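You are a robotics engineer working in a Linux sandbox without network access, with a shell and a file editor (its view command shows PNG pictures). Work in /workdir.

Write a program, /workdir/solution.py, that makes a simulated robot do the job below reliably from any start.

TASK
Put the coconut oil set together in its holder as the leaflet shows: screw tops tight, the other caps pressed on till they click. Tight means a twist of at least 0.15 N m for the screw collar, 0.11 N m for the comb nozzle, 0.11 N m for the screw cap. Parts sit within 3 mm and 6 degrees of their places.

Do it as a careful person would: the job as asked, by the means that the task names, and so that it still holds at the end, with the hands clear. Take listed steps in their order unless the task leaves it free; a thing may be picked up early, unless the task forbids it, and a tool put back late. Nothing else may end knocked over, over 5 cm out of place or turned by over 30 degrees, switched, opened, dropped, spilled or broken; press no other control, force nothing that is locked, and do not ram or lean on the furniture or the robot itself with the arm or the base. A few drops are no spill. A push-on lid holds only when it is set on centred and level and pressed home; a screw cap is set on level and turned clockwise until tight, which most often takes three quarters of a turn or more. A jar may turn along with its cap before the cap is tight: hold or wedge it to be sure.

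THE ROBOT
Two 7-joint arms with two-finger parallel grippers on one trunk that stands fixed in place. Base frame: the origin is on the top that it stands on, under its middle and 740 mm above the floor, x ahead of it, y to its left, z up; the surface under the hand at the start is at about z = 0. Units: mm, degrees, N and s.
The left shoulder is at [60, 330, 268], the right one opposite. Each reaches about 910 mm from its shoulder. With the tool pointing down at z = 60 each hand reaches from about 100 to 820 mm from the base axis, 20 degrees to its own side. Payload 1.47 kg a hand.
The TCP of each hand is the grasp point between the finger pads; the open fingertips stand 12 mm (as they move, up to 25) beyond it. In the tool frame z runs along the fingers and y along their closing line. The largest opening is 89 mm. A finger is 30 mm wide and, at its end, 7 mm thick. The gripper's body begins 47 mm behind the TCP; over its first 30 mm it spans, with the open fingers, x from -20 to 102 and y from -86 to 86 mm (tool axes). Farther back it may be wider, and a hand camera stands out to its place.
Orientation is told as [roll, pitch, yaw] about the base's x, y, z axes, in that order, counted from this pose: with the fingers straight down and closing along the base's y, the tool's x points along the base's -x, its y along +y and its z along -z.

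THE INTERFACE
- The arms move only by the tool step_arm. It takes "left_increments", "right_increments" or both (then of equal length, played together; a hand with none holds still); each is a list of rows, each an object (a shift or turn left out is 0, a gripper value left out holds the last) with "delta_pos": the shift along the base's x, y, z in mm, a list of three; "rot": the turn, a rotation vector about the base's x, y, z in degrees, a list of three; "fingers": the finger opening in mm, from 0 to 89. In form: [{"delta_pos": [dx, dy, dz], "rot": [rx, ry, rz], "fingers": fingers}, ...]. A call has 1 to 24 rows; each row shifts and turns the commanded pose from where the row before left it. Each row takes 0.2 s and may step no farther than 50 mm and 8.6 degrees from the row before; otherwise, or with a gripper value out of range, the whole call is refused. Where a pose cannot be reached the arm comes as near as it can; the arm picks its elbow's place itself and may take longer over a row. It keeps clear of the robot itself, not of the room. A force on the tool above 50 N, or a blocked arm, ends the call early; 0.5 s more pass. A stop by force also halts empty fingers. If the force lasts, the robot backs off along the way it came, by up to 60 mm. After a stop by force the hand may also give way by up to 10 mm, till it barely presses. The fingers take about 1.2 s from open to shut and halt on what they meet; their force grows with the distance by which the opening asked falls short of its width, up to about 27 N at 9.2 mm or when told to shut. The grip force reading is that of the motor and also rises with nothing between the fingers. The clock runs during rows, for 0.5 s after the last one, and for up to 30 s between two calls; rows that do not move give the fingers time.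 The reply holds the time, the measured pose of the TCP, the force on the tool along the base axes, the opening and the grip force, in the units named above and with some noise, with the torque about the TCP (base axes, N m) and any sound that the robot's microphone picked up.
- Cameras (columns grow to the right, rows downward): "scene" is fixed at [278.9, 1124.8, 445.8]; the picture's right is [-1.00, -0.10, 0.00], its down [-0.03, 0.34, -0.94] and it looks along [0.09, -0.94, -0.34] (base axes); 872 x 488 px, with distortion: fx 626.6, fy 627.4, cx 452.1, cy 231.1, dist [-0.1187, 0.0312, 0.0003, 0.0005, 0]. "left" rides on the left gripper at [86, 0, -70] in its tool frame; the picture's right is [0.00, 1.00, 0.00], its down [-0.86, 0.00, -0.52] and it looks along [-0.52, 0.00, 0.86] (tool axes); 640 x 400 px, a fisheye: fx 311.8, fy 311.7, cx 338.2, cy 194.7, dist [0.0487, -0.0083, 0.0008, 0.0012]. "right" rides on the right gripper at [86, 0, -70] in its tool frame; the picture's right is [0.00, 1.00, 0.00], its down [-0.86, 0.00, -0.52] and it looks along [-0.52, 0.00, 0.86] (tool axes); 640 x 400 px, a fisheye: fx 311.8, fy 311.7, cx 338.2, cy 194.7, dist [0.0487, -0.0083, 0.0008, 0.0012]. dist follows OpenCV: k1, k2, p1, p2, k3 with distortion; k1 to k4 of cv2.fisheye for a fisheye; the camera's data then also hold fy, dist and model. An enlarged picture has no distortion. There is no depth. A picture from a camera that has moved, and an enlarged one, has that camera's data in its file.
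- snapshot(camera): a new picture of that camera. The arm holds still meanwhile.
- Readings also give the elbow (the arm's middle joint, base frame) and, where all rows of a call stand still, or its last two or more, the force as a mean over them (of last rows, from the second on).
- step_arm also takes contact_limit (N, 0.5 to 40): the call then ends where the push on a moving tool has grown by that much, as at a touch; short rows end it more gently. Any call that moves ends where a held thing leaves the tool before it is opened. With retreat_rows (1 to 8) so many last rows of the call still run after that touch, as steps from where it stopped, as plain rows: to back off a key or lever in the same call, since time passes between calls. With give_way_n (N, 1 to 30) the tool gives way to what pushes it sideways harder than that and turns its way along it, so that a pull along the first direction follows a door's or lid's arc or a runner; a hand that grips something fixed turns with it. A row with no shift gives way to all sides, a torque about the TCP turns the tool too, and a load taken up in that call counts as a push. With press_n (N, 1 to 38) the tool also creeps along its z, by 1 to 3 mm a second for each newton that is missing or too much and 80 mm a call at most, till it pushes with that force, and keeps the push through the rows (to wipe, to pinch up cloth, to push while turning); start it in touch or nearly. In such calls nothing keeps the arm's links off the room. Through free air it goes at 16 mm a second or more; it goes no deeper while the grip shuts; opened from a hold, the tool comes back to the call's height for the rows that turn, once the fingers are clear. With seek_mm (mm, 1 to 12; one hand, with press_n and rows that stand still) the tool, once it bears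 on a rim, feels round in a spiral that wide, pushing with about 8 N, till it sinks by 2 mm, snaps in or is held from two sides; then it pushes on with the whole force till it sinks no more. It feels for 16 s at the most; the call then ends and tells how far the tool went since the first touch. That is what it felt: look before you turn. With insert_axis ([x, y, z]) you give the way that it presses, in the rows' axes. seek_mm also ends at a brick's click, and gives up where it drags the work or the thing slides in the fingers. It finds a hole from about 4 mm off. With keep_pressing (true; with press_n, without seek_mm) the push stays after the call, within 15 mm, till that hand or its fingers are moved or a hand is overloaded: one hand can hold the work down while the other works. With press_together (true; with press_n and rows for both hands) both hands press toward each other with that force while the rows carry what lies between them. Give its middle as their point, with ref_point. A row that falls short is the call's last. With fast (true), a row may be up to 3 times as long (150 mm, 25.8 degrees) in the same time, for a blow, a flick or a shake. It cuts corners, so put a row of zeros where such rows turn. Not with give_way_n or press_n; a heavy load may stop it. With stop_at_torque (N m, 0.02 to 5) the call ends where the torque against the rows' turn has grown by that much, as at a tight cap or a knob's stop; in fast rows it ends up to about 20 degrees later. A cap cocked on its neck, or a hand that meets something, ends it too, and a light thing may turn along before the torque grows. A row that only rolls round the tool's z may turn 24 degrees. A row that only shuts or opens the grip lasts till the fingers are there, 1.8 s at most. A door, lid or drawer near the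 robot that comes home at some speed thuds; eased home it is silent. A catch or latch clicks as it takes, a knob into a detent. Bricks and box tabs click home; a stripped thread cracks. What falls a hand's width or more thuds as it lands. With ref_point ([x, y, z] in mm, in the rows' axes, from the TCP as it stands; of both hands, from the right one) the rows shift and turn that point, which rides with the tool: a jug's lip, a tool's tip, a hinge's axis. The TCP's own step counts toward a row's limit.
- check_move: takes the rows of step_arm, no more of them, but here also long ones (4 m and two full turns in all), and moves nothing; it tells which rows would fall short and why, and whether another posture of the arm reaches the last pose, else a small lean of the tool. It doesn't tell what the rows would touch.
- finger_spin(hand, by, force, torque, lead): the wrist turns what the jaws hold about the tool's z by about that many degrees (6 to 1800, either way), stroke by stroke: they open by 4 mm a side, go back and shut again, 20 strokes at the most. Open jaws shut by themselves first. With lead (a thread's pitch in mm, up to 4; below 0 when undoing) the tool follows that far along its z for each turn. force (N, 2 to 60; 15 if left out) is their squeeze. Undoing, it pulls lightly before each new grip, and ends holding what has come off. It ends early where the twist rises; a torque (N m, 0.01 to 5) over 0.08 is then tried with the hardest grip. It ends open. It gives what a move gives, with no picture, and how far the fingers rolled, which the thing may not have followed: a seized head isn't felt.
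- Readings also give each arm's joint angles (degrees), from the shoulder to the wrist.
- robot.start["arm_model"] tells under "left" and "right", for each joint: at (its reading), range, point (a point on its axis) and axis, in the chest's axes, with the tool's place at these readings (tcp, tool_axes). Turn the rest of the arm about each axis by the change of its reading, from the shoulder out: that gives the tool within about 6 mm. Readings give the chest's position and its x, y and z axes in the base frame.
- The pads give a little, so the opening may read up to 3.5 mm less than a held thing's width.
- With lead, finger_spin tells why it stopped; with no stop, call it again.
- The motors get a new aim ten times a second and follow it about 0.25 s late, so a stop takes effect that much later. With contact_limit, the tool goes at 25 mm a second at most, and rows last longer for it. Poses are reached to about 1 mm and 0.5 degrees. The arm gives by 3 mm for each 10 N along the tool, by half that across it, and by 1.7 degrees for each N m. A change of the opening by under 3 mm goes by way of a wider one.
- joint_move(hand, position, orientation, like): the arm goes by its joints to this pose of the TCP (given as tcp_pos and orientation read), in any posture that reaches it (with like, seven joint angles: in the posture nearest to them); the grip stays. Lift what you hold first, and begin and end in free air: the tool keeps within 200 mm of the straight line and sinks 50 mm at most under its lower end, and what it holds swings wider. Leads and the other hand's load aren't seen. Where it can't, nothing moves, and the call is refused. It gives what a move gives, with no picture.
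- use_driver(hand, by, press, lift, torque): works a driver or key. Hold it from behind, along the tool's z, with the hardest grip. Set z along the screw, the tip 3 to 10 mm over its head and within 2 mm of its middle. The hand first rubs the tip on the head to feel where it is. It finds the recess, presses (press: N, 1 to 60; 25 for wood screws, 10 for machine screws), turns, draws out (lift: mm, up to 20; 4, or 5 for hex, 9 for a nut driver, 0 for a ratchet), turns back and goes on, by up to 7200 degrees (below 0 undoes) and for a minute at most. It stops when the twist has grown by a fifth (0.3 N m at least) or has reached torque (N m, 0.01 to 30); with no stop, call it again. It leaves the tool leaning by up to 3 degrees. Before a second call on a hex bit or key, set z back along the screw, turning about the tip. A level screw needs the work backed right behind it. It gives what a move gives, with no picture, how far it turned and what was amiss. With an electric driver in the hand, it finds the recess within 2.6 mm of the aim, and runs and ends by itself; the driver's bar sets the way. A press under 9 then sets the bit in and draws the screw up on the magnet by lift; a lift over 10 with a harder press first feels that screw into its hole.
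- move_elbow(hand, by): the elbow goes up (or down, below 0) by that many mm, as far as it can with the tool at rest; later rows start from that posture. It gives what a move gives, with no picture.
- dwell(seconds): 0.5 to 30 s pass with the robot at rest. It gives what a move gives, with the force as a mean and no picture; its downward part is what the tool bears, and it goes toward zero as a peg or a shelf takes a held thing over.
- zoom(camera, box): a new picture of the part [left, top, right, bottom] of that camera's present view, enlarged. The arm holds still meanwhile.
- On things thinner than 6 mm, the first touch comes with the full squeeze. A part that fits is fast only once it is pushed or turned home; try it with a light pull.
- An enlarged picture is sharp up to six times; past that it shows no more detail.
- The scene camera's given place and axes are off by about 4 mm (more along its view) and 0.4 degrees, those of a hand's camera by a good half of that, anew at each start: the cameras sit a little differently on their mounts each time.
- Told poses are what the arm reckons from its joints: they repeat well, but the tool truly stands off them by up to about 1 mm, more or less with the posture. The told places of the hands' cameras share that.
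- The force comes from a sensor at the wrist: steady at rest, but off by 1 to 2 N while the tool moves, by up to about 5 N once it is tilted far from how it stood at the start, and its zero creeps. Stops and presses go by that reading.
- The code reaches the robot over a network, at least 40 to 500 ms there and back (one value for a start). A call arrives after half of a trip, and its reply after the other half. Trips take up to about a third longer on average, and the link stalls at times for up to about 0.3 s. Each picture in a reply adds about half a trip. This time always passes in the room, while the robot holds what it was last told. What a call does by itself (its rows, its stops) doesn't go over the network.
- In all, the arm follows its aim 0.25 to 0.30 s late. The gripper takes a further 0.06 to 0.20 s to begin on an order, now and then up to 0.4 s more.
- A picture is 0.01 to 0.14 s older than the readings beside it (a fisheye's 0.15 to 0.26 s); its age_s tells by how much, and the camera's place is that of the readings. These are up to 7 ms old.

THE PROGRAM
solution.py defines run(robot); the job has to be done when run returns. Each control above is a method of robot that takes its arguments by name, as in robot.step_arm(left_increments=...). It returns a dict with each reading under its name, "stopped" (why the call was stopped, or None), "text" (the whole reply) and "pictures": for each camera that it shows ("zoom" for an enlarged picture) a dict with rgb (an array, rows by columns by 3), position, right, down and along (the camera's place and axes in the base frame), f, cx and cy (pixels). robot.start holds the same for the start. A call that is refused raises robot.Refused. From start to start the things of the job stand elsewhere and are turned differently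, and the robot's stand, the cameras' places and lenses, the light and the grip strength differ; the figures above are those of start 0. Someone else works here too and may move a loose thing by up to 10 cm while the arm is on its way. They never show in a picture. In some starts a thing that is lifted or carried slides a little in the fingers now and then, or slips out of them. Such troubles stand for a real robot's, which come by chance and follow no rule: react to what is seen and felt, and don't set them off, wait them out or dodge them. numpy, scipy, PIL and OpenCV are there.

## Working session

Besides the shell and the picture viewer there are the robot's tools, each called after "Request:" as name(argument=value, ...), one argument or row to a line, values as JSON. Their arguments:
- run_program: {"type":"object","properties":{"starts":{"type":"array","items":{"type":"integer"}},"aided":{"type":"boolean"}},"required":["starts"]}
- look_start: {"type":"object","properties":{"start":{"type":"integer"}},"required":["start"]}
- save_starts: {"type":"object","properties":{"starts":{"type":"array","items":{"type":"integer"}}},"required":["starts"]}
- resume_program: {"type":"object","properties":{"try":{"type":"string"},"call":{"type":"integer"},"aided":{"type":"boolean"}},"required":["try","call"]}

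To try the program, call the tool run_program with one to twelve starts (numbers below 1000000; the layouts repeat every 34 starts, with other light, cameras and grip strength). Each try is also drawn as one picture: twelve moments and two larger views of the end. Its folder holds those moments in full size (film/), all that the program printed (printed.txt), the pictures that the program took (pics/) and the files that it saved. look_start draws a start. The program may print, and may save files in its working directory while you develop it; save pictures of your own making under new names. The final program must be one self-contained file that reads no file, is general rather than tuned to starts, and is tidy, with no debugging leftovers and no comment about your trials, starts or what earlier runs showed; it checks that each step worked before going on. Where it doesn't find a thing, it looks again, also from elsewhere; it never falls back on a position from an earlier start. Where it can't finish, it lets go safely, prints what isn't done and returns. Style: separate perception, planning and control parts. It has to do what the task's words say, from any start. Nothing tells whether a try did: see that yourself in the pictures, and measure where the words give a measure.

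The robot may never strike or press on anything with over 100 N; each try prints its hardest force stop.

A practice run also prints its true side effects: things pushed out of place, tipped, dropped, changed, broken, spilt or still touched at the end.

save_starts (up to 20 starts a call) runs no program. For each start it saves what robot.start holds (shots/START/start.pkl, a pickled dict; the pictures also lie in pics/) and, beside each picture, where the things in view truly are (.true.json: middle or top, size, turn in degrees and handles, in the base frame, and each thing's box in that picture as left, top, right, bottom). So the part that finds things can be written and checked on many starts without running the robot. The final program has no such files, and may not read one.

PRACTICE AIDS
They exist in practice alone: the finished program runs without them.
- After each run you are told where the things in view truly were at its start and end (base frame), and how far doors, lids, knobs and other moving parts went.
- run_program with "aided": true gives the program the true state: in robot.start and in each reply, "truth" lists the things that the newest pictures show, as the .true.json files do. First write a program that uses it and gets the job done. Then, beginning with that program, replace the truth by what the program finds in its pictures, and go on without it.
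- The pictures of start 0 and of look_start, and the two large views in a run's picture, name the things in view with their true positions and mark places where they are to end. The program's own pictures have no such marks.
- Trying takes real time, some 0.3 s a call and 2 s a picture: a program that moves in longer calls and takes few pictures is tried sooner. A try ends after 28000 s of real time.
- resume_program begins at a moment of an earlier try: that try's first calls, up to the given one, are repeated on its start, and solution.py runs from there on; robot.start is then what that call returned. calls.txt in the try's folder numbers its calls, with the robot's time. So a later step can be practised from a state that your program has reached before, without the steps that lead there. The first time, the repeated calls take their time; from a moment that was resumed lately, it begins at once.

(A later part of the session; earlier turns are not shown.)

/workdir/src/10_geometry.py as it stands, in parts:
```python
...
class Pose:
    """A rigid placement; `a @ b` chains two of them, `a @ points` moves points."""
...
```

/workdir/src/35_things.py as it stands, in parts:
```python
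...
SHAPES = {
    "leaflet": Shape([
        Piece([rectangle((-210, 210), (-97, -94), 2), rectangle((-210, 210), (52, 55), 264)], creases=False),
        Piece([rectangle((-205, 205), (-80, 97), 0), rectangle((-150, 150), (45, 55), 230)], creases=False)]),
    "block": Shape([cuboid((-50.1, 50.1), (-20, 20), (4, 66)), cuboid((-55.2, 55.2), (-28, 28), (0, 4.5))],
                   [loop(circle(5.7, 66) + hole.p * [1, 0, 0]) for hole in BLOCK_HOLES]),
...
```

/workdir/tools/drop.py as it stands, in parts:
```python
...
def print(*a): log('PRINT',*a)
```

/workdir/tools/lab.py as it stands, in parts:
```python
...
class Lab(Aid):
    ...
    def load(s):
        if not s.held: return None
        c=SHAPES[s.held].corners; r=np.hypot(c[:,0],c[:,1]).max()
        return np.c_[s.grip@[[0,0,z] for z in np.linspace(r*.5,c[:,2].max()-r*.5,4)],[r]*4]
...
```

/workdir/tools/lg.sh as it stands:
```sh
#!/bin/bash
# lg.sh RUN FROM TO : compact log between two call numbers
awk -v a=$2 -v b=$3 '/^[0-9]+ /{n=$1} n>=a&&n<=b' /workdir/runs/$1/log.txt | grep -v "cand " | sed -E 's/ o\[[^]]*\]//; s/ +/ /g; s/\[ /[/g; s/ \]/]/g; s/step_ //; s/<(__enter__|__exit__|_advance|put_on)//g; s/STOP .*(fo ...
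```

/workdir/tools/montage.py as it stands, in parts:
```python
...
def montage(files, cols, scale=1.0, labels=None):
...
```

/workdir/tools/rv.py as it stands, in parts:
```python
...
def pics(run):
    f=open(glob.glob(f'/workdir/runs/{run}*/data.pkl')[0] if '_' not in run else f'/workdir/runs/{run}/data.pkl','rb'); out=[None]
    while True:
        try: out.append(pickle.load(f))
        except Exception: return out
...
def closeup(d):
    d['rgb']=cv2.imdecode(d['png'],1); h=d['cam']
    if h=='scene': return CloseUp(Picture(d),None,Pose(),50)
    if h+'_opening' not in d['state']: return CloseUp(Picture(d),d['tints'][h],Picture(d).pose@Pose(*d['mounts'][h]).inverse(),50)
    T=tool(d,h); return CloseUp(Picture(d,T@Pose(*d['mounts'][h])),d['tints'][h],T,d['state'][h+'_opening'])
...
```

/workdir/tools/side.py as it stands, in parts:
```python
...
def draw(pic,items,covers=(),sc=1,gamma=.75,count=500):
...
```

```bash
cd /workdir && cat src/50_planning* src/20_robot*
```

```text
# ======================================================================================
# Planning
# ======================================================================================

TRAVEL_GAP = 18.0
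INWARD_LIMIT = 70.0
LINK_SHARES = ((0, 0.0), (0, 1.0), (1, 0.5), (2, 0.0), (2, 0.5), (3, 0.0), (3, 0.5), (4, 0.0), (4, 0.5), (5, 0.0),
               (5, 0.5), (6, 0.0), (6, 0.5), (7, 0.0), (7, 0.33), (7, 0.67), (8, 0.0), (8, 0.33), (8, 0.67),
               (9, 0.0), (9, 1.0), (10, 0.5))


class Body:
    """One arm with its fingers at some opening and perhaps a load, among obstacles."""

    def __init__(self, chain, solids, opening, load=None):
        self.chain, self.solids, self.opening = chain, solids, opening
        self.balls = hand_balls(float(round(opening)))
        self.own = len(self.balls)
        if load is not None:
            self.balls = np.vstack([self.balls, load])
        self.link, self.share = np.array(LINK_SHARES).T
        self.link = self.link.astype(int)

    def hand_gap(self, p, R):
        """The room round the hand alone, for many tool poses."""
        centres = np.einsum("nij,mj->nmi", R, self.balls[:, :3]) + p[:, None]
        radii = self.balls[:, 3]
        over_table = centres[..., 2] - radii + np.where(radii < 8, 22.0, -4.0)
        over_table[:, self.own:] = (centres[..., 2] - radii)[:, self.own:]
        return np.minimum(over_table.min(1), self._least(centres, radii, self.solids))

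    def _spheres(self, q):
        """The tool's positions and axes, the links as capsules, and spheres (centres, radii) that fill the links."""
        p, R, (starts, ends, radii) = self.chain.links(q)
        centres = starts[:, self.link] + self.share[:, None] * (ends - starts)[:, self.link]
        return p, R, (starts, ends, radii), (centres, radii[self.link])

    def gap_to(self, q, solids):
        """The least distance between the arm and these solids, for many postures."""
        p, R, _, (centres, sizes) = self._spheres(q)
        hand = np.einsum("nij,mj->nmi", R, self.balls[:, :3]) + p[:, None]
        return self._least(np.concatenate([centres, hand], 1), np.r_[sizes, self.balls[:, 3]], solids)

    def gap(self, q):
        """The least distance between the arm and anything else, for many postures."""
        p, R, (starts, ends, radii), (centres, sizes) = self._spheres(q)
        others = [s for s in self.solids if s.distance(self.chain.shoulder - 100 * UP) > 0]
        gap = np.minimum(self.hand_gap(p, R), (centres[..., 2] - sizes).min(1) - 20)
        gap = np.minimum(gap, self._least(centres[:, self.link < 4], sizes[self.link < 4], others))
        gap = np.minimum(gap, self._least(centres[:, self.link >= 4], sizes[self.link >= 4], self.solids))
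        big = self.balls[self.balls[:, 3] >= 7]
        far = np.concatenate([centres[:, self.link >= 8], np.einsum("nij,mj->nmi", R, big[:, :3]) + p[:, None]], 1)
        far_sizes = np.r_[sizes[self.link >= 8], big[:, 3]]
        for i in range(5):
            apart = segment_distance(far, starts[:, i, None], ends[:, i, None]) - far_sizes - radii[i] - SELF_GAP
            gap = np.minimum(gap, apart.min(1))
        return gap

    @staticmethod
    def _least(centres, radii, solids, enough=60.0):
        middle = centres.mean(1)
        reach = (np.linalg.norm(centres - middle[:, None], axis=2) + radii).max(1)
        gap = np.full(len(centres), enough)
        for solid in solids:
            near = solid.distance(middle) - reach < gap
            if near.any():
                gap[near] = np.minimum(gap[near], (solid.distance(centres[near]) - radii).min(1))
        return gap

    def follow(self, tracks, swings=(0,), start=None):
        """Tries every track of tool poses, with the elbow swung in several ways or from one posture.

        Returns (score, gap, track's index, postures), best first, of those that can be followed.
        """
        p = np.array([[pose.p for pose in track] for track in tracks])
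        R = np.array([[pose.R for pose in track] for track in tracks])
        room = self.hand_gap(p.reshape(-1, 3), R.reshape(-1, 3, 3)).reshape(len(tracks), -1).min(1)
        tries = [(i, swing) for i in np.flatnonzero(room > 0) for swing in swings]
        if not tries:
            return []
        index, swing = np.array(tries).T
        q = np.array([self.chain.seed(tracks[i][0], s) if start is None else start for i, s in tries])
        alive, gap, postures = np.arange(len(q)), np.full(len(q), np.inf), np.zeros((len(q), p.shape[1], 7))
        for k in range(p.shape[1]):
            postures[alive, k], reached = self.chain.solve(p[index[alive], k], R[index[alive], k], q[alive])
            alive = alive[reached & ((k == 0) | (np.abs(postures[alive, k] - q[alive]).max(1) < 50))]
            if not len(alive):
                return []
            q = postures[:, k]
            gap[alive] = np.minimum(gap[alive], self.gap(q[alive]))
            alive = alive[gap[alive] > 0]
            if not len(alive):
                return []
        slack = np.minimum(postures - self.chain.low, self.chain.high - postures).min(1)
        strain = np.maximum(0, [15, 10, 15, 8, 15, 15, 45] - slack).sum(1)
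        strain += np.maximum(0, 45 - postures[:, :, 3].min(1))
        strain += 0.5 * np.maximum(0, postures[:, :, 0].max(1) - INWARD_LIMIT)
        score = np.minimum(gap, 25) - 0.4 * strain - 0.1 * np.abs(swing) - 0.01 * np.abs(postures[:, 0, 6])
        return sorted(((score[i], gap[i], index[i], postures[i]) for i in alive), key=lambda option: -option[0])


class Router:
    """Finds a way between two postures by growing a tree from each; `up` (tool frame) is to stay upright."""

    def __init__(self, body, start, goal, up=None):
        self.body, self.chain, self.up = body, body.chain, up
        self.ends = np.array([start, goal], float)
        self.end_gaps = body.gap(self.ends) - 2
        self.need = TRAVEL_GAP

    @staticmethod
    def _apart(a, b):
        return np.linalg.norm((a - b) * [1, 1, 0.6, 0.7, 0.4, 0.3, 0.25], axis=-1)

    def _sweep(self, a, b):
        """Postures close enough together to stand for the joint motion from a to b."""
        p, R = self.chain.forward(np.linspace(a, b, 7))[:2]
        marks = np.stack([p, p - 250 * R[:, :, 2], p + 100 * R[:, :, 0]])
        length = max(np.linalg.norm(np.diff(marks, axis=1), axis=2).sum(1).max(), 3 * np.abs(b - a)[:3].max())
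        return np.linspace(a, b, int(length / 14) + 3)

    def _allowed(self, q):
        need = np.minimum((self.end_gaps + 0.1 * self._apart(q[:, None], self.ends)).min(1), self.need)
        upright = self.up is None or (self.chain.forward(q)[1] @ self.up)[:, 2] > 0.9
        return (self.body.gap(q) >= need) & upright

    def _advance(self, starts, goals):
        """How far the arm gets from each start towards its goal: the posture, and the share of the way."""
        sweeps = [self._sweep(a, b) for a, b in zip(starts, goals)]
        allowed = np.split(self._allowed(np.vstack(sweeps)), np.cumsum([len(sweep) for sweep in sweeps]))
        steps = [len(ok) - 1 if ok.all() else max(np.argmin(ok) - 2, 0) for ok in allowed[:-1]]
        return [(sweep[k], k / (len(sweep) - 1)) for sweep, k in zip(sweeps, steps)]

    def _detours(self, count=900):
        """Free postures round the straight way, at first near it and then ever farther off."""
        chance, wide = np.random.default_rng(0), np.linspace(0.1, 1.2, count)[:, None]
        shares = np.clip(chance.uniform(-0.2, 1.2, count), 0, 1)
        seeds = self.ends[0] + np.outer(shares, self.ends[1] - self.ends[0])
        seeds += wide * chance.uniform(-1, 1, (count, 7)) * [50, 40, 50, 50, 0, 0, 140]
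        p, R = self.chain.forward(seeds)[:2]
        p[:, 2] = np.maximum(p[:, 2], 170) + chance.uniform(0, 120, count)
        leans = np.interp(shares, [0, 1], [self.chain.pose(q).lean for q in self.ends])
        R = np.array([Pose.tool(UP, facing, lean).R for facing, lean in zip(heading(np.cross(R[:, :, 1], -UP)), leans)])
        q, reached = self.chain.solve(p, R, seeds, 12)
        return q[reached][self._allowed(q[reached])]

    def _grow(self, tree, goals):
        """Adds branches, each a path from the root, towards the goals; returns them with the shares of the way."""
        tips = np.array([branch[-1] for branch in tree])
        stems = [tree[np.argmin(self._apart(tips, goal))] for goal in goals]
        reached = self._advance([stem[-1] for stem in stems], goals)
        grown = [(stem + [q], share) for stem, (q, share) in zip(stems, reached)]
        tree += [branch for branch, share in grown if share > 0]
        return grown

    def _shortened(self, path):
        if len(path) < 2:
            return []
        shares = [share for _, share in self._advance([path[0]] * len(path[1:]), path[1:])]
        farthest = 1 + max((k for k, share in enumerate(shares) if share == 1), default=0)
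        return [path[farthest]] + self._shortened(path[farthest:])

    def route(self):
        """The postures to pass through, or None."""
        if self._advance(self.ends[:1], self.ends[1:])[0][1] == 1:
            return list(self.ends[1:])
        trees, detours = [[[end]] for end in self.ends], self._detours()
        for k, first in enumerate(range(0, len(detours), 8)):
            self.need = max(TRAVEL_GAP - 0.4 * k, 6.0)
            grown = [branch for branch, _ in self._grow(trees[k % 2], detours[first:first + 8])]
            joined = self._grow(trees[1 - k % 2], [branch[-1] for branch in grown])
            paths = [one + other[-2::-1] for one, (other, share) in zip(grown, joined) if share == 1]
            if paths:
                path = min(paths, key=lambda path: self._apart(np.array(path[1:]), np.array(path[:-1])).sum())
                return self._shortened(path[::-1] if k % 2 else path)
        return None


# ======================================================================================
# The robot's own shape and kinematics
# ======================================================================================

HANDS = ("left", "right")
FULL_OPENING = 89.0
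HALF_OPEN = 50.0
EMPTY = 2.0
PALM = -48.0
FINGER_HALF_WIDTH = 15.0
SELF_GAP = 12.0
COLUMN_GAP = 19.0
STAND_GAP = 5.0
JOINT_STIFFNESS = np.array([550, 1200, 1000, 800, 500, 800, 500]) * 1000.0
TOOL_SOFTNESS = np.array([0.15, 0.15, 0.3])


def fingertip(opening):
    """How far the fingertips stand beyond the TCP; they swing on 55 mm links."""
    return float(np.sqrt(55.0 ** 2 - (opening / 2 - 9.0) ** 2) - 30.0)


@functools.lru_cache(maxsize=None)
def hand_balls(opening):
    """Balls (x, y, z, radius) that fill the gripper, in the tool frame."""
    tip, half = fingertip(opening), opening / 2
    pivot = np.array([half + 14, tip - 46])
    knuckle = np.array([np.interp(opening, [0, 40, 60, 89], [44, 62, 69, 78]),
                        np.interp(opening, [0, 40, 60, 89], [-42, -50, -57, -69])])
    balls = []
    for side in (-1, 1):
        balls += [(x, side * (half + 3.5), tip - z, 3.5) for x in (-12, -6, 0, 6, 12) for z in (3.5, 9)]
        balls += [(x, side * (half + 7.5), tip - z, 7.5) for x in (-9, 0, 9) for z in (17, 27, 37, 46)]
        balls += [(0, side * y, z, 10) for y, z in np.linspace(pivot, knuckle, 4)[1:]]
        balls += [(0, side * (knuckle[0] + 45) / 2, (knuckle[1] - 85) / 2, 10)]
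        balls += [(x, side * y, PALM - 10, 10) for x in (-14, 14) for y in (8, 25, 42)]
        balls += [(0, side * 26, -80, 28), (0, side * 20, -105, 34), (0, side * 13, -132, 38)]
        balls += [(-43, side * 7, z, 18) for z in (-96, -112)] + [(0, side * 44, -172, 14)]
    balls += [(0, 0, z, 40) for z in (-160, -190, -220, -250)] + [(93, 0, -85, 19)]
    balls += [(x, 0, z, 8) for x, z in np.linspace((42, -125), (78, -100), 4)]
    return np.array(balls, float)


def stand_solids(shoulders):
    """The mast between the arms and the arms' fixed columns."""
    mast = Pose((0, 10, 0))
    solids = [Cylinder(mast, 52, 0, 52, STAND_GAP), Cylinder(mast, 40, 0, 80, STAND_GAP),
              Box(mast.shifted([-20, 0, 76]), (194, 66, 26), STAND_GAP),
              Cylinder(mast.shifted([-80, 0, 0]), 38, 76, 114, STAND_GAP),
              Capsule((-12, 10, 98), (-230, 10, 990), 20, SELF_GAP)]
    for x, y, _ in shoulders:
        foot = Pose((x, y, 0))
        solids += [Cylinder(foot, 49, 0, 230, STAND_GAP), Cylinder(foot, 64, 0, 12, STAND_GAP),
                   Box(foot.shifted([-75, 0, 5]), (64, 56, 38), STAND_GAP)]
    return solids


class Chain:
    """One arm's kinematics; joint angles come in batches, one posture a row."""

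    def __init__(self, model, chest):
        self.at = np.array(model["at"], float)
        self.low, self.high = np.array(model["range"], float).T
        self.points = chest @ model["point"]
        self.axes = unit(model["axis"]) @ chest.R.T
        self.tool = chest @ Pose(model["tcp"], Rotation.from_matrix(np.transpose(model["tool_axes"])).as_matrix())
        self.skews = np.array([np.cross(np.eye(3), axis) for axis in self.axes])
        self.shoulder = self.points[0]
        self.sense = float(np.sign(self.axes[0, 2]))

    def forward(self, q):
        """The tool's positions and axes, and a point on and the axis of every joint."""
        angles = np.radians(np.atleast_2d(q) - self.at)[..., None, None]
        R, t = np.tile(np.eye(3), (len(angles), 1, 1)), np.zeros((len(angles), 3))
        points, axes = [], []
        for i, skew in enumerate(self.skews):
            points.append(R @ self.points[i] + t)
            axes.append(R @ self.axes[i])
            R = R @ (np.eye(3) + np.sin(angles[:, i]) * skew + (1 - np.cos(angles[:, i])) * (skew @ skew))
            t = points[-1] - R @ self.points[i]
        return R @ self.tool.p + t, R @ self.tool.R, np.stack(points, 1), np.stack(axes, 1)

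    def pose(self, q):
        p, R = self.forward(q)[:2]
        return Pose(p[0], R[0])

    def solve(self, p, R, seeds, rounds=25):
        """The postures nearest to the seeds that bring the tool to p and R, and which do."""
        q = np.array(np.atleast_2d(seeds), float)
        for done in range(rounds + 1):
            at, axes_now, points, axes = self.forward(q)
            miss = np.c_[(p - at) / 300, Rotation.from_matrix(R @ axes_now.transpose(0, 2, 1)).as_rotvec()]
            reached = np.linalg.norm(miss, axis=1) < 1e-3
            if done == rounds or reached.all():
                return q, reached
            J = np.concatenate([np.cross(axes, at[:, None] - points) / 300, axes], 2)
            step = np.degrees(J @ np.linalg.solve(J.transpose(0, 2, 1) @ J + 2e-4 * np.eye(6), miss[..., None]))[..., 0]
            q = np.clip(q + step * np.minimum(1, 20 / (np.abs(step).max(1, keepdims=True) + 1e-9)),
                        self.low + 4, self.high - 4)

    def give(self, q, force):
        """How far a force on the tool shifts (mm) and turns (degrees) it."""
        at, R, points, axes = (v[0] for v in self.forward(q))
        levers = np.cross(axes, at - points)
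        bends = levers @ force / JOINT_STIFFNESS
        return bends @ levers + R @ (force @ R * TOOL_SOFTNESS), np.degrees(bends @ axes)

    def seed(self, pose, swing=0.0):
        """A first guess with the elbow up, or swung to one side."""
        wrist = pose.p - 247 * pose.R[:, 2] - self.shoulder
        azimuth = heading(wrist)
        outward, rise = np.hypot(*wrist[:2]) - 76, wrist[2]
        span = np.clip(np.hypot(outward, rise), 150, 640)
        lean = 90 - np.degrees(np.arctan2(rise, outward) + np.arccos((298 ** 2 + span ** 2 - 351 ** 2) / (596 * span)))
        bend = 180 - np.degrees(np.arccos((298 ** 2 + 351 ** 2 - span ** 2) / (596 * 351)))
        q = np.array([0, lean - 10, 0, min(bend + 23, 176), 0, 167 - lean - bend, 0], float)
        facing = heading(np.cross(pose.R[:, 1], -UP))
        q[[0, 2, 6]] = self.sense * np.array([wrap(azimuth + swing), -swing, -wrap(facing - azimuth)])
        return np.clip(q, self.low + 4, self.high - 4)

    def links(self, q):
        """The tool's positions and axes, and the links as capsules (ends, ends, radii), shoulder first."""
        p, R, points, axes = self.forward(q)
        shoulder, elbow, wrist = points[:, 0], points[:, 3], points[:, 4]
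        side, hinge, nod = self.sense * axes[:, 1], self.sense * axes[:, 3], axes[:, 5]
        upper, fore = unit(points[:, 2] - shoulder), axes[:, 4]
        fore = fore * np.sign(((wrist - elbow) * fore).sum(1, keepdims=True))
        corners = [shoulder - 16 * side, shoulder + 65 * side, shoulder + 65 * side + 110 * upper,
                   shoulder + 110 * upper, shoulder + 200 * upper - 15 * hinge, elbow + 8 * hinge,
                   elbow - 80 * hinge, wrist - 270 * fore - 10 * hinge, wrist - 130 * fore, wrist - 28 * nod,
                   wrist + 28 * nod, p - 247 * R[:, :, 2]]
        radii = np.array([52, 52, 50, 48, 48, 48, 50, 44, 44, 43, 41], float)
        corners = np.stack(corners, 1)
        return p, R, (corners[:, :-1], corners[:, 1:], radii)

    def link_solids(self, q):
        starts, ends, radii = self.links(q)[2]
        return [Capsule(a, b, r, SELF_GAP) for a, b, r in zip(starts[0], ends[0], radii)]

    def solids(self, q, opening):
        """The whole arm in one posture, as an obstacle."""
        tool = self.pose(q)
        wide = max(52.0, opening / 2 + 45)
        hand = [((0, 0, -247), (0, 0, -80), 54), ((40, 0, -125), (93, 0, -85), 20), ((0, 0, -80), (0, 0, 10), 25),
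                ((0, 25 - wide, -55), (0, wide - 25, -55), 28)]
        hand += [((0, y, -40), (0, y, 10), 18) for y in (-opening / 2 - 7, opening / 2 + 7)]
        return self.link_solids(q) + [Capsule(tool @ a, tool @ b, r, SELF_GAP) for a, b, r in hand]
```

```bash
cd /workdir && python3 - <<'E'
import pickle,numpy as np
f=open('runs/036_start41/data.pkl','rb')
while True:
    d=pickle.load(f)
    if d['n']>=103: break
for n in('holder','brown','white'): print(n,d['P'][n][0].round(1))
E
cat tools/fake.py | head -90; cat tools/both.sh
```

```text
holder [313.9 294.5   0. ]
brown [370.2 234.5   8. ]
white [313.9 294.5   8. ]
from chk1 import *
class Fake:
    class Refused(Exception): pass
    def __init__(s,n):
        s.start=start(n); s.st=dict(s.start); chest=Pose(s.st["chest position"],np.transpose(s.st["chest axes"])); s.ch={h:Chain(s.st['arm_model'][h],chest) for h in HANDS}; s.moves=0
    def set(s,h,q):
        s.st=dict(s.st); p,o=s.ch[h].pose(q).reading(); s.st.update({h+'_joint angles':list(q),h+'_tcp_pos':p,h+'_orientation':o,'stopped':None}); return s.st
    def joint_move(s,hand,position,orientation,like): s.moves+=1; return s.set(hand,like)
    def step_arm(s,**k):
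        for h in HANDS:
            for r in k.get(h+'_increments',[]):
                q=np.array(s.st[h+'_joint angles']); P=s.ch[h].pose(q)
                q=s.ch[h].solve(P.p+r.get('delta_pos',0),turn(r.get('rot',(0,0,0)))@P.R,q)[0][0]; s.set(h,q)
                if 'fingers' in r: s.st[h+'_opening']=r['fingers']
        return s.st
def crew_for(n):
    R=Fake(n); C=Crew(R); W=C.world
    for m,t in things(n).items(): W.places[m]=tpose(t)
    W.places['nozzle']=W.places['nozzle']@Pose([-3.5,0,0]); W.places['block']=W.places['pump']@BLOCK_HOLES[0].inverse()
    C.wake(); return R,C
if __name__=='__main__':
  for s in map(int,sys.argv[1:]):
    t0=time.time(); R,C=crew_for(s); W,P=C.world,C.planner; out=[]
    def go(m,tag):
        t=time.time(); k=R.moves
        try: C.travel(m.hand,m.postures); r=''
        except Trouble as e: r='!!'; C.link.state=R.set(m.hand,m.postures[0])
        t=time.time()-t
        if r or t>3 or R.moves-k>6: out.append(f'{tag}{m.hand[0]}{r}:{R.moves-k}/{t:.0f}s')
    for n in PARTS:
        for k in range(3):
            if n not in W.places: break
            L=P.leg(n)
            if not L: out.append(n+' NOLEG'); break
            h=L.pick.hand; C.arms[h].fingers(PARTS[n].width+14); go(L.pick,n+'-pick-'); grip=L.pick.goal.inverse()@W.places.pop(n); C.load=Load(h,n,grip); C.arms[h].fingers(PARTS[n].width)
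            m=P.fit(h,n,grip) if L.spot is None else P.set_down(h,n,grip,L.spot)
            if not m: out.append(n+' NOFIT'); C.load=None; break
            go(m,n+'-put-'); C.load=None; W.places[n]=m.goal@grip
            if L.spot is None: break
        W.places[n]=W.seat(n)
    print(s,*out,f'moves {R.moves} {time.time()-t0:.0f}s',flush=True)
#!/bin/bash
# runs a tool on all layouts in two processes
export OMP_NUM_THREADS=1 OPENBLAS_NUM_THREADS=1
cd /workdir
python3 "$@" 0 1 2 3 5 6 7 8 9 10 11 12 13 14 15 16 > /tmp/f1.txt 2>&1 &
python3 "$@" 17 18 19 20 21 22 23 24 25 26 27 28 29 30 31 32 33 > /tmp/f2.txt 2>&1
wait; cat /tmp/f1.txt /tmp/f2.txt
```

```bash
cd /workdir && cat src/34_shapes* src/10_geometry*
```

```text
# ======================================================================================
# Perception: shapes and their edges
# ======================================================================================

ROUND = 48


def circle(radius, z):
    angles = np.linspace(0, 2 * np.pi, ROUND, endpoint=False)
    return np.c_[radius * np.cos(angles), radius * np.sin(angles), np.full(ROUND, z)]


def rectangle(x, y, z, rounding=0.0):
    """A ring of corners; x and y are (from, to)."""
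    corners = []
    for k, (cx, cy) in enumerate(((x[1], y[1]), (x[0], y[1]), (x[0], y[0]), (x[1], y[0]))):
        middle = np.array([cx, cy, z]) - rounding * np.sqrt(2) * level(90 * k + 45)
        corners += [middle + rounding * level(90 * k + a) for a in (np.linspace(0, 90, 5) if rounding else (0,))]
    return np.array(corners)


def lathe(*profile):
    """A convex solid of revolution from (radius, height) pairs, bottom first."""
    return Piece([circle(r, z) for r, z in profile])


def cuboid(x, y, z, creases=True):
    return Piece([rectangle(x, y, height) for height in z], creases)


class Piece:
    """A convex solid spanned by rings of corners, with its edges and the faces beside them."""

    def __init__(self, rings, creases=True):
        self.rings = rings = np.array(rings, float)
        after = np.roll(rings, -1, 1)
        sides = unit(np.cross(after[1:] - rings[:-1], rings[1:] - after[:-1]))
        ends = [unit(np.cross(rings[k], after[k]).sum(0)) * sign for k, sign in ((0, -1), (-1, 1))]
        bottom, top = (np.broadcast_to(end, rings[:1].shape) for end in ends)
        faces = np.concatenate([bottom, sides, top])
        round_edges = np.stack([rings, after, faces[:-1], faces[1:]], 2)
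        rising_edges = np.stack([rings[:-1], rings[1:], np.roll(sides, 1, 1), sides], 2)
        self.edges = np.concatenate([round_edges, rising_edges]).reshape(-1, 4, 3)
        self.sharp = creases & ((self.edges[:, 2] * self.edges[:, 3]).sum(1) < 0.8)
        self.normals = np.vstack([sides.reshape(-1, 3), ends])
        self.offsets = (self.normals * np.vstack([rings[:-1].reshape(-1, 3), rings[0, 0], rings[-1, 0]])).sum(1)
        self.middle = (rings.max((0, 1)) + rings.min((0, 1))) / 2
        self.reach = np.linalg.norm(rings - self.middle, axis=2).max()

    def solid(self, pose, pad):
        """The cylinder or the hull that stands for the piece as an obstacle."""
        corners = self.rings.reshape(-1, 3)
        low, high = corners.min(0), corners.max(0)
        if self.rings.shape[1] == ROUND:
            return Cylinder(pose, high[0], low[2], high[2], pad)
        if self.rings.shape[1] == 4 and np.ptp(self.rings[..., :2], axis=0).any():
            return Hull(pose @ corners, pad)
        return Box(pose @ Pose([*self.middle[:2], low[2]]), high - low, pad)

    def hides(self, points, eye, grown):
        hidden = segment_distance(self.middle, points, eye) < self.reach + 2 * max(grown, 0)
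        outside = points[hidden] @ self.normals.T - self.offsets - grown
        change = (eye - points[hidden]) @ self.normals.T
        crossing = -outside / np.where(np.abs(change) < 1e-9, 1e-9, change)
        enters = np.where(change < 0, crossing, 0).max(1, initial=0)
        hidden[hidden] = enters < np.where(change >= 0, crossing, 1).min(1, initial=1)
        return hidden


class Shape:
    """Convex pieces, and lines that lie on their faces: (corners, the face's normal) each."""

    def __init__(self, pieces, lines=()):
        self.pieces, self.lines = pieces, lines
        marks = [np.stack(np.broadcast_arrays(corners[:-1], corners[1:], normal, normal), 1)
                 for corners, normal in lines]
        self.edges = np.concatenate([piece.edges for piece in pieces] + marks)
        self.sharp = np.concatenate([piece.sharp for piece in pieces] + [np.ones(len(m), bool) for m in marks])
        self.corners = np.vstack([piece.rings.reshape(-1, 3) for piece in pieces])
        self.middle = (self.corners.max(0) + self.corners.min(0)) / 2
        self.height = self.corners[:, 2].max()

    def skin(self):
        """Points all over the surface."""
        return np.linspace(self.edges[:, 0], self.edges[:, 1], 9).reshape(-1, 3)

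    def topped(self, other, height):
        """This shape with another one standing on it."""
        return Shape(self.pieces + [Piece(piece.rings + UP * height) for piece in other.pieces], self.lines)

    def hides(self, pose, points, eye, grown):
        """Which points the shape, at this pose and grown by so much, hides from the eye."""
        back = pose.inverse()
        points, eye = back @ points, back @ eye
        return np.any([piece.hides(points, eye, grown) for piece in self.pieces], 0)

    def outline(self, pose, picture, covers=(), count=300):
        """Points on the edges that the picture should show, and the edges' directions, in the shape's frame."""
        eye = pose.inverse() @ picture.pose.p
        a, b, one, other = np.moveaxis(self.edges, 1, 0)
        sight = unit(eye - a)
        facing = np.stack([(one * sight).sum(1), (other * sight).sum(1)])
        shown = (facing.prod(0) < 0) | (self.sharp & (facing.min(0) > 0.08))
        a, b = a[shown], b[shown]
        spans = np.linalg.norm(np.cross(b - a, sight[shown]), axis=1) / np.linalg.norm(eye - a, axis=1)
        lengths = np.r_[0, np.cumsum(spans)]
        at = np.interp((np.arange(8 * count) + 0.5) / (8 * count) * lengths[-1], lengths, np.arange(len(lengths)))
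        index = np.minimum(at.astype(int), len(a) - 1)
        points = a[index] + (at - index)[:, None] * (b - a)[index]
        seen = np.flatnonzero(picture.inside(picture.project(pose @ points), 3))
        seen = seen[np.linspace(0, len(seen) - 1, min(len(seen), count)).astype(int)]
        seen = seen[~self.hides(Pose(), points[seen], eye, -0.1)]
        for shape, place in covers:
            seen = seen[~shape.hides(place, pose @ points[seen], picture.pose.p, 0.3)]
        return points[seen], unit(b - a)[index[seen]]


def hidden_by(covers, points, eye, grown=0.0):
    """Which points any of the covers, each a (shape, pose), hides from the eye."""
    return np.any([shape.hides(pose, points, eye, grown) for shape, pose in covers], 0)


def loop(corners, normal=UP):
    return np.vstack([corners, corners[:1]]), np.array(normal, float)


# ======================================================================================
# Geometry
# ======================================================================================

UP = np.array([0.0, 0.0, 1.0])
FINGERS_DOWN = np.diag([-1.0, 1.0, -1.0])


def unit(v):
    v = np.asarray(v, float)
    return v / (np.linalg.norm(v, axis=-1, keepdims=True) + 1e-12)


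def wrap(angle, period=360.0):
    return (angle + period / 2) % period - period / 2


def heading(v):
    return np.degrees(np.arctan2(v[..., 1], v[..., 0]))


def level(angle):
    """The horizontal unit vector with this heading."""
    return np.array([np.cos(np.radians(angle)), np.sin(np.radians(angle)), 0.0])


COMPASS = np.array([level(a) for a in range(0, 360, 30)])


def turn(vector):
    """The rotation matrix of a rotation vector in degrees."""
    return Rotation.from_rotvec(vector, degrees=True).as_matrix()


def turn_vector(matrix):
    return Rotation.from_matrix(matrix).as_rotvec(degrees=True)


class Pose:
    """A rigid placement; `a @ b` chains two of them, `a @ points` moves points."""

    def __init__(self, p=(0, 0, 0), R=None):
        self.p = np.array(p, float)
        self.R = np.eye(3) if R is None else np.array(R, float)

    @classmethod
    def upright(cls, p, yaw=0.0):
        return cls(p, turn(UP * yaw))

    @classmethod
    def tool(cls, p, facing, lean=0.0):
        """Fingers down with the camera towards `facing`; a lean > 0 lifts the camera."""
        return cls(p, turn(UP * (facing + 180)) @ turn([0, lean, 0]) @ FINGERS_DOWN)

    @classmethod
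    def from_reading(cls, position, orientation):
        return cls(position, Rotation.from_euler("xyz", orientation, degrees=True).as_matrix() @ FINGERS_DOWN)

    def reading(self):
        return self.p.tolist(), Rotation.from_matrix(self.R @ FINGERS_DOWN).as_euler("xyz", degrees=True).tolist()

    def __matmul__(self, other):
        if isinstance(other, Pose):
            return Pose(self.R @ other.p + self.p, self.R @ other.R)
        return np.asarray(other, float) @ self.R.T + self.p

    def inverse(self):
        return Pose(-self.R.T @ self.p, self.R.T)

    def shifted(self, by):
        return Pose(self.p + by, self.R)

    def turned(self, vector, about):
        rotation = turn(vector)
        return Pose(about + rotation @ (self.p - about), rotation @ self.R)

    @property
    def yaw(self):
        return float(heading(self.R[:, 0]))

    @property
    def lean(self):
        """Of a tool pose: by how much the camera's side is lifted."""
        return float(np.degrees(np.arcsin(np.clip(self.R[2, 0], -1, 1))))

    @property
    def tilt(self):
        return float(np.degrees(np.arccos(np.clip(self.R[2, 2], -1, 1))))


class Box:
    """A box that stands on its pose's origin."""

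    def __init__(self, pose, size, pad=0.0):
        self.half = np.array(size, float) / 2
        self.pose, self.pad = pose @ Pose(UP * self.half[2]), pad

    def distance(self, points):
        d = np.abs((points - self.pose.p) @ self.pose.R) - self.half
        return np.linalg.norm(np.maximum(d, 0), axis=-1) + np.minimum(d.max(-1), 0) - self.pad

    def outline(self):
        return self.pose @ (np.array(list(itertools.product((-1, 0, 1), repeat=3))) * self.half)


class Cylinder:
    """A cylinder round its pose's z, between two heights."""

    def __init__(self, pose, radius, low, high, pad=0.0):
        self.pose, self.radius, self.low, self.high, self.pad = pose, radius, low, high, pad

    def distance(self, points):
        local = (points - self.pose.p) @ self.pose.R
        out = np.hypot(local[..., 0], local[..., 1]) - self.radius
        over = np.maximum(self.low - local[..., 2], local[..., 2] - self.high)
        return np.hypot(np.maximum(out, 0), np.maximum(over, 0)) + np.minimum(np.maximum(out, over), 0) - self.pad

    def outline(self):
        rings = np.linspace(UP * self.low, UP * self.high, 3)[:, None] + self.radius * COMPASS
        return self.pose @ rings.reshape(-1, 3)


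class Capsule:
    def __init__(self, a, b, radius, pad=0.0):
        self.a, self.b, self.radius, self.pad = np.array(a, float), np.array(b, float), radius, pad

    def distance(self, points):
        return segment_distance(points, self.a, self.b) - self.radius - self.pad

    def outline(self):
        ball = unit([v for v in itertools.product((-1, 0, 1), repeat=3) if any(v)]) * self.radius
        return (np.linspace(self.a, self.b, 5)[:, None] + ball).reshape(-1, 3)


class Hull:
    """The convex hull of some corners."""

    def __init__(self, corners, pad=0.0):
        self.corners, self.pad = np.array(corners, float), pad
        self.faces = np.unique(ConvexHull(self.corners).equations.round(6), axis=0)

    def distance(self, points):
        return (points @ self.faces[:, :3].T + self.faces[:, 3]).max(-1) - self.pad

    def outline(self):
        return np.linspace(self.corners[:, None], self.corners, 5).reshape(-1, 3)


class Wall:
    """All that lies beyond a plane."""

    def __init__(self, normal, offset):
        self.normal, self.offset = normal, offset

    def distance(self, points):
        return self.offset - points @ self.normal


def segment_distance(points, a, b):
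    along, offset = b - a, points - a
    share = np.clip((offset * along).sum(-1) / ((along * along).sum(-1) + 1e-9), 0, 1)
    return np.linalg.norm(offset - share[..., None] * along, axis=-1)
```

```bash
cd /workdir && W=170 tools/lg.sh 036_start44 186 205 | grep -v "fit .*_standing\|_fallen"; grep "bears cap" runs/036_start44/log.txt | cut -c1-170;  W=170 tools/lg.sh 036_start41 224 240 | grep -v "fit .*_standing\|_fallen"
```

```text
186 337s l line<_hovering p[474.2 322.5 63.7] F[-0.1 0.2 -0.2] Mz 0.00 w 26.7
187 341s l _lower<set_down p[474.7 322.6 28.8] F[-0.2 -0.1 -0.2] Mz 0.01 w 26.7 STOP force on the tool changed
188 342s l bear<_release<set_down p[474.6 322.7 28.9] F[-0.2 0.1 -0.4] Mz 0.01 w 26.7
189 343s l fingers<_release<set_down p[474.6 322.7 28.8] F[-0.2 0.1 -0.5] Mz 0.01 w 38.9
190 345s l _hovering<set_down p[474. 322.5 151.1] F[-0.3 0.2 -0.7] Mz -0.01 w 38.9
PRINT screw cap: no arm can get at it
191 0s snaps s view<search<_find pic46
192 0s snaps l glance<view<search pic47
193 0s snaps r glance<view<search pic48
194 0s zoom l look<_close_up<_examine pic49
 bears cap identify<_examine<search True sup 0.69/300 col 0.38 tilt 0 at[145.4 88.7 0.] true[-3.6 -1.3 0.]
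195 351s l fingers<take p[474.2 322.5 150.8] F[-0.1 0.1 -0.4] Mz 0.00 w 37.3
196 353s joint l _hop<joints<_reach p[145. 88.9 154.6] F[0.1 0.5 -0.6] Mz 0.00 w 37.3 dq 3
197 357s l line<_hovering p[145.6 88.3 73.8] F[-0.2 -0.4 -0.4] Mz 0.00 w 37.3
198 0s zoom l look<_look_at<_aim_at pic50
 fit cap track<_aim_at<_grip sup 0.77/300 d[2.7 1.5 0.] r[0. 0. 0.] true[-0.9 0.3 0.]
199 360s l line<_grip<take p[148.2 89.8 32.9] F[0.2 0.2 -0.3] Mz 0.00 w 37.3
200 362s l fingers<_grip<take p[148.2 89.9 32.8] F[-0.1 -0. -0.4] Mz 0.00 w 22.8
201 364s l _hovering<take p[147.9 90.2 155.] F[-0.1 0. -0.7] Mz -0.01 w 22.8
202 366s joint l _hop<joints<_reach p[336.1 284.2 217.3] F[-0.4 0. -0.4] Mz 0.00 w 22.8 dq 2
203 368s joint l _hop<joints<_reach p[304.2 458.5 161.8] F[0.2 0.1 -0.2] Mz 0.00 w 22.8 dq 1
204 370s l line<_hovering p[304.5 458.3 139.7] F[0.1 0.3 -0.9] Mz 0.01 w 22.8 miss[0. -0.1 38.6]
205 0s zoom l look<_take_aim<fit pic51
 fit cap in_hand<_take_aim<fit sup 0.67/200 d[-0.3 -0.1 0.] r[0. 0. 0.] true[-0.2 0.8 -0.1]
 fit cap in_hand<_take_aim<fit sup 0.69/200 d[-0.2 -0.1 0.1] r[0. 0. 0.] true[-0.1 0.8 0.]
 fit blue with roller track<_take_aim<fit sup 0.66/159 d[0.4 -0.3 0.] r[0. 0. 0.8]
   bears cap identify<_examine<search True sup 0.61/78 col 1.00 tilt 0 at[344.6  44.5   0. ] true[195.6 -45.5   0. ]
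   bears cap identify<_examine<search True sup 0.69/300 col 0.38 tilt 0 at[145.4  88.7   0. ] true[-3.6 -1.3  0. ]
224 375s joint l _hop<joints<_reach p[415. 126.3 378.8] F[0.8 0.1 0.9] Mz 0.00 w 24.1 dq 1
225 378s joint r _hop<joints<_reach p[124. 128.3 181.1] F[0.3 0. -0.1] Mz 0.01 w 40.9 dq 0
226 379s joint r _hop<joints<_reach p[51.7 92.9 189.9] F[0.3 -0.2 -0.1] Mz 0.01 w 40.9 dq 2
227 380s joint r _hop<joints<_reach p[8.8 79. 164.9] F[0.2 0.2 -0.2] Mz 0.02 w 40.9 dq 3
228 381s joint r _hop<joints<_reach p[-18. 108.7 152.8] F[0.3 -0.5 -0.2] Mz 0.00 w 40.9 dq 2
229 384s r line<_hovering p[-17.6 108.1 99.] F[0.3 -0.4 -0.3] Mz 0.01 w 40.9
230 385s r _hovering<take p[-17.9 108.4 159.9] F[-0.2 -0.1 0.4] Mz 0.01 w 40.9
PRINT screw collar: the right hand fell short of its aim
231 390s l fingers<take p[415.3 124.8 378.7] F[0.9 -0.1 0.9] Mz -0.01 w 41.3
232 392s joint r _hop<joints<_reach p[-47.8 112.8 224.3] F[0.4 -0.2 0.2] Mz 0.00 w 40.9 dq 0
233 393s joint r _hop<joints<_reach p[-15.2 98.2 290.] F[0.3 -0.4 0.] Mz 0.01 w 40.9 dq 4
234 395s joint r _hop<joints<_reach p[137.7 -4.5 234.1] F[0.3 -0.3 -0.3] Mz 0.01 w 40.9 dq 0
235 396s joint r _hop<joints<_reach p[352.1 -50.6 261.2] F[0. -0.3 -0.1] Mz 0.01 w 40.9 dq 1
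236 397s joint r _hop<joints<_reach p[415.1 -125.1 378.1] F[0. -0.7 -0.2] Mz 0.01 w 40.9 dq 0
237 399s joint l _hop<joints<_reach p[446.7 196.9 518.8] F[0.8 0.4 0.6] Mz -0.01 w 41.3 dq 0
238 401s joint l _hop<joints<joints p[437.9 504.1 271.4] F[0.8 -0.1 0.5] Mz -0.04 w 41.3 dq 1
239 402s joint l _hop<joints<joints p[123.2 642.1 158.9] F[0.8 0.4 0.3] Mz -0.06 w 41.3 dq 1
240 404s joint l _hop<joints<joints p[-135.6 477.7 187.6] F[0.9 0.1 0.5] Mz -0.15 w 41.3 dq 1
```

```bash
cd /workdir && grep -n -B12 "bears cap identify<_examine<search True sup 0.61/78" runs/036_start44/log.txt | grep -v "fit " | cut -c1-170; cat tools/rv.py; grep -h "bears cap.*True" runs/02[4-9]*/log.txt runs/03*/log.txt | sed -E 's/\[ +/[/g; s/ +/ /g' | awk '{print $6,$8,$10,$14,$15}' | sed 's/true\[//' | awk '{d=sqrt($4*$4+$5*$5); split($1,a,"/"); if ($3<20 && (d>10 || a[2]<150 || a[1]<0.55)) print $1,"col",$2,"err",int(d)}'
```

```text
33-14 0s zoom r look<_close_up<_examine pic12
34-   bears tip identify<_examine<search True sup 0.90/300 col 0.87 tilt 0 at[435.5 235.8   0. ] true[-2.5  0.8  0. ]
35-   cand button 0.99(34) 0.72(217) 0.58(216) 0.48(108)
36-15 0s zoom r look<_close_up<_examine pic13
37-   bears button identify<_examine<search False sup 0.34/140 col 0.66 tilt 0 at[365.1 263.4   0. ] true[172.1 150.4   0. ]
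38-16 0s zoom l look<_close_up<_examine pic14
39-   bears button identify<_examine<search False sup 0.30/300 col 0.27 tilt 0 at[264.7  23.6   0. ] true[ 71.7 -89.4   0. ]
40-   cand roller 0.89(3) 0.85(210) 0.75(387) 0.74(436)
41-17 0s zoom l look<_close_up<_examine pic15
42-   bears roller identify<_examine<search True sup 0.75/180 col 0.92 tilt 0 at[228.5 208.7   0. ] true[-3.5 -0.3  0. ]
43-   cand cap 0.99(25) 0.77(266) 0.75(186) 0.71(642)
44-18 0s zoom l look<_close_up<_examine pic16
45:   bears cap identify<_examine<search True sup 0.61/78 col 1.00 tilt 0 at[344.6  44.5   0. ] true[195.6 -45.5   0. ]
"""rv.py RUN pic[:name,name] ... -> view/a.png ; names are drawn at the believed place, NAME! at the true one"""
from side import *
import os
def pics(run):
    f=open(glob.glob(f'/workdir/runs/{run}*/data.pkl')[0] if '_' not in run else f'/workdir/runs/{run}/data.pkl','rb'); out=[None]
    while True:
        try: out.append(pickle.load(f))
        except Exception: return out
def tp(d,n):
    t=d['T'][n]; P=Pose.upright([*t['centre'][:2],t['foot_top_z'][0]],t['yaw']); return P@Pose([-3.5,0,0]) if n=='nozzle' else P
def closeup(d):
    d['rgb']=cv2.imdecode(d['png'],1); h=d['cam']
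    if h=='scene': return CloseUp(Picture(d),None,Pose(),50)
    if h+'_opening' not in d['state']: return CloseUp(Picture(d),d['tints'][h],Picture(d).pose@Pose(*d['mounts'][h]).inverse(),50)
    T=tool(d,h); return CloseUp(Picture(d,T@Pose(*d['mounts'][h])),d['tints'][h],T,d['state'][h+'_opening'])
def places(d):
    P={n:Pose(*v) for n,v in d['P'].items()}
    if d['load']: h,n,p,R=d['load']; P[n]=tool(d,h)@Pose(p,R)
    return P
if __name__=='__main__':
    ims=[];labs=[]; scale=float(os.environ.get('S',.6))
    for a in sys.argv[1:]:
        if '_' in a: D=pics(a); continue
        k,names=(a.split(':')+[''])[:2]; d=D[int(k)]; v=closeup(d); P=places(d)
        ims.append(draw(v.picture,[(SHAPES[n.strip('!')],tp(d,n[:-1]) if n[-1]=='!' else P[n]) for n in names.split(',') if n],v.hand,count=150)); labs.append(a)
    cv2.imwrite('/workdir/view/a.png',montage(ims,min(len(ims),int(os.environ.get('C',3))),scale,labs))
0.53/300 col 0.27 err 0
0.47/300 col 0.61 err 0
0.43/300 col 0.53 err 0
0.54/300 col 0.59 err 0
0.49/300 col 1.00 err 1
0.53/300 col 0.59 err 0
0.51/300 col 0.63 err 1
0.49/300 col 1.00 err 1
0.48/300 col 0.53 err 0
0.60/212 col 0.57 err 31
0.54/275 col 0.45 err 1
0.61/78 col 1.00 err 195
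```

```bash
cd /workdir && python3 - <<'E'
import sys; sys.path.insert(0,'tools')
from rv import *
D=pics('036_start44'); d=D[16]; v=closeup(d)
print({n:p[0].round() for n,p in d['P'].items()})
im=draw(v.picture,[(SHAPES['cap'],Pose([344.6,44.5,0]))],v.hand,count=150)
cv2.imwrite('view/b.png',montage([im],1,0.8,['16']))
E
grep "bears cap.*True sup 0.60/212" runs/*/log.txt | cut -c1-200
```

```text
{'leaflet': array([545.,  76.,   0.]), 'holder': array([315., 381.,   0.]), 'brown': array([538., 334.,   0.]), 'blue': array([492., 416.,   0.]), 'nozzle': array([319., 154.,   0.]), 'collar': array([282., 109.,   0.]), 'tip': array([435., 236.,   0.]), 'roller': array([228., 209.,   0.])}
runs/034_start30/log.txt:   bears cap identify<_examine<search True sup 0.60/212 col 0.57 tilt 0 at[291.1 221.1  32. ] true[31.1 55.1 -0. ]
```

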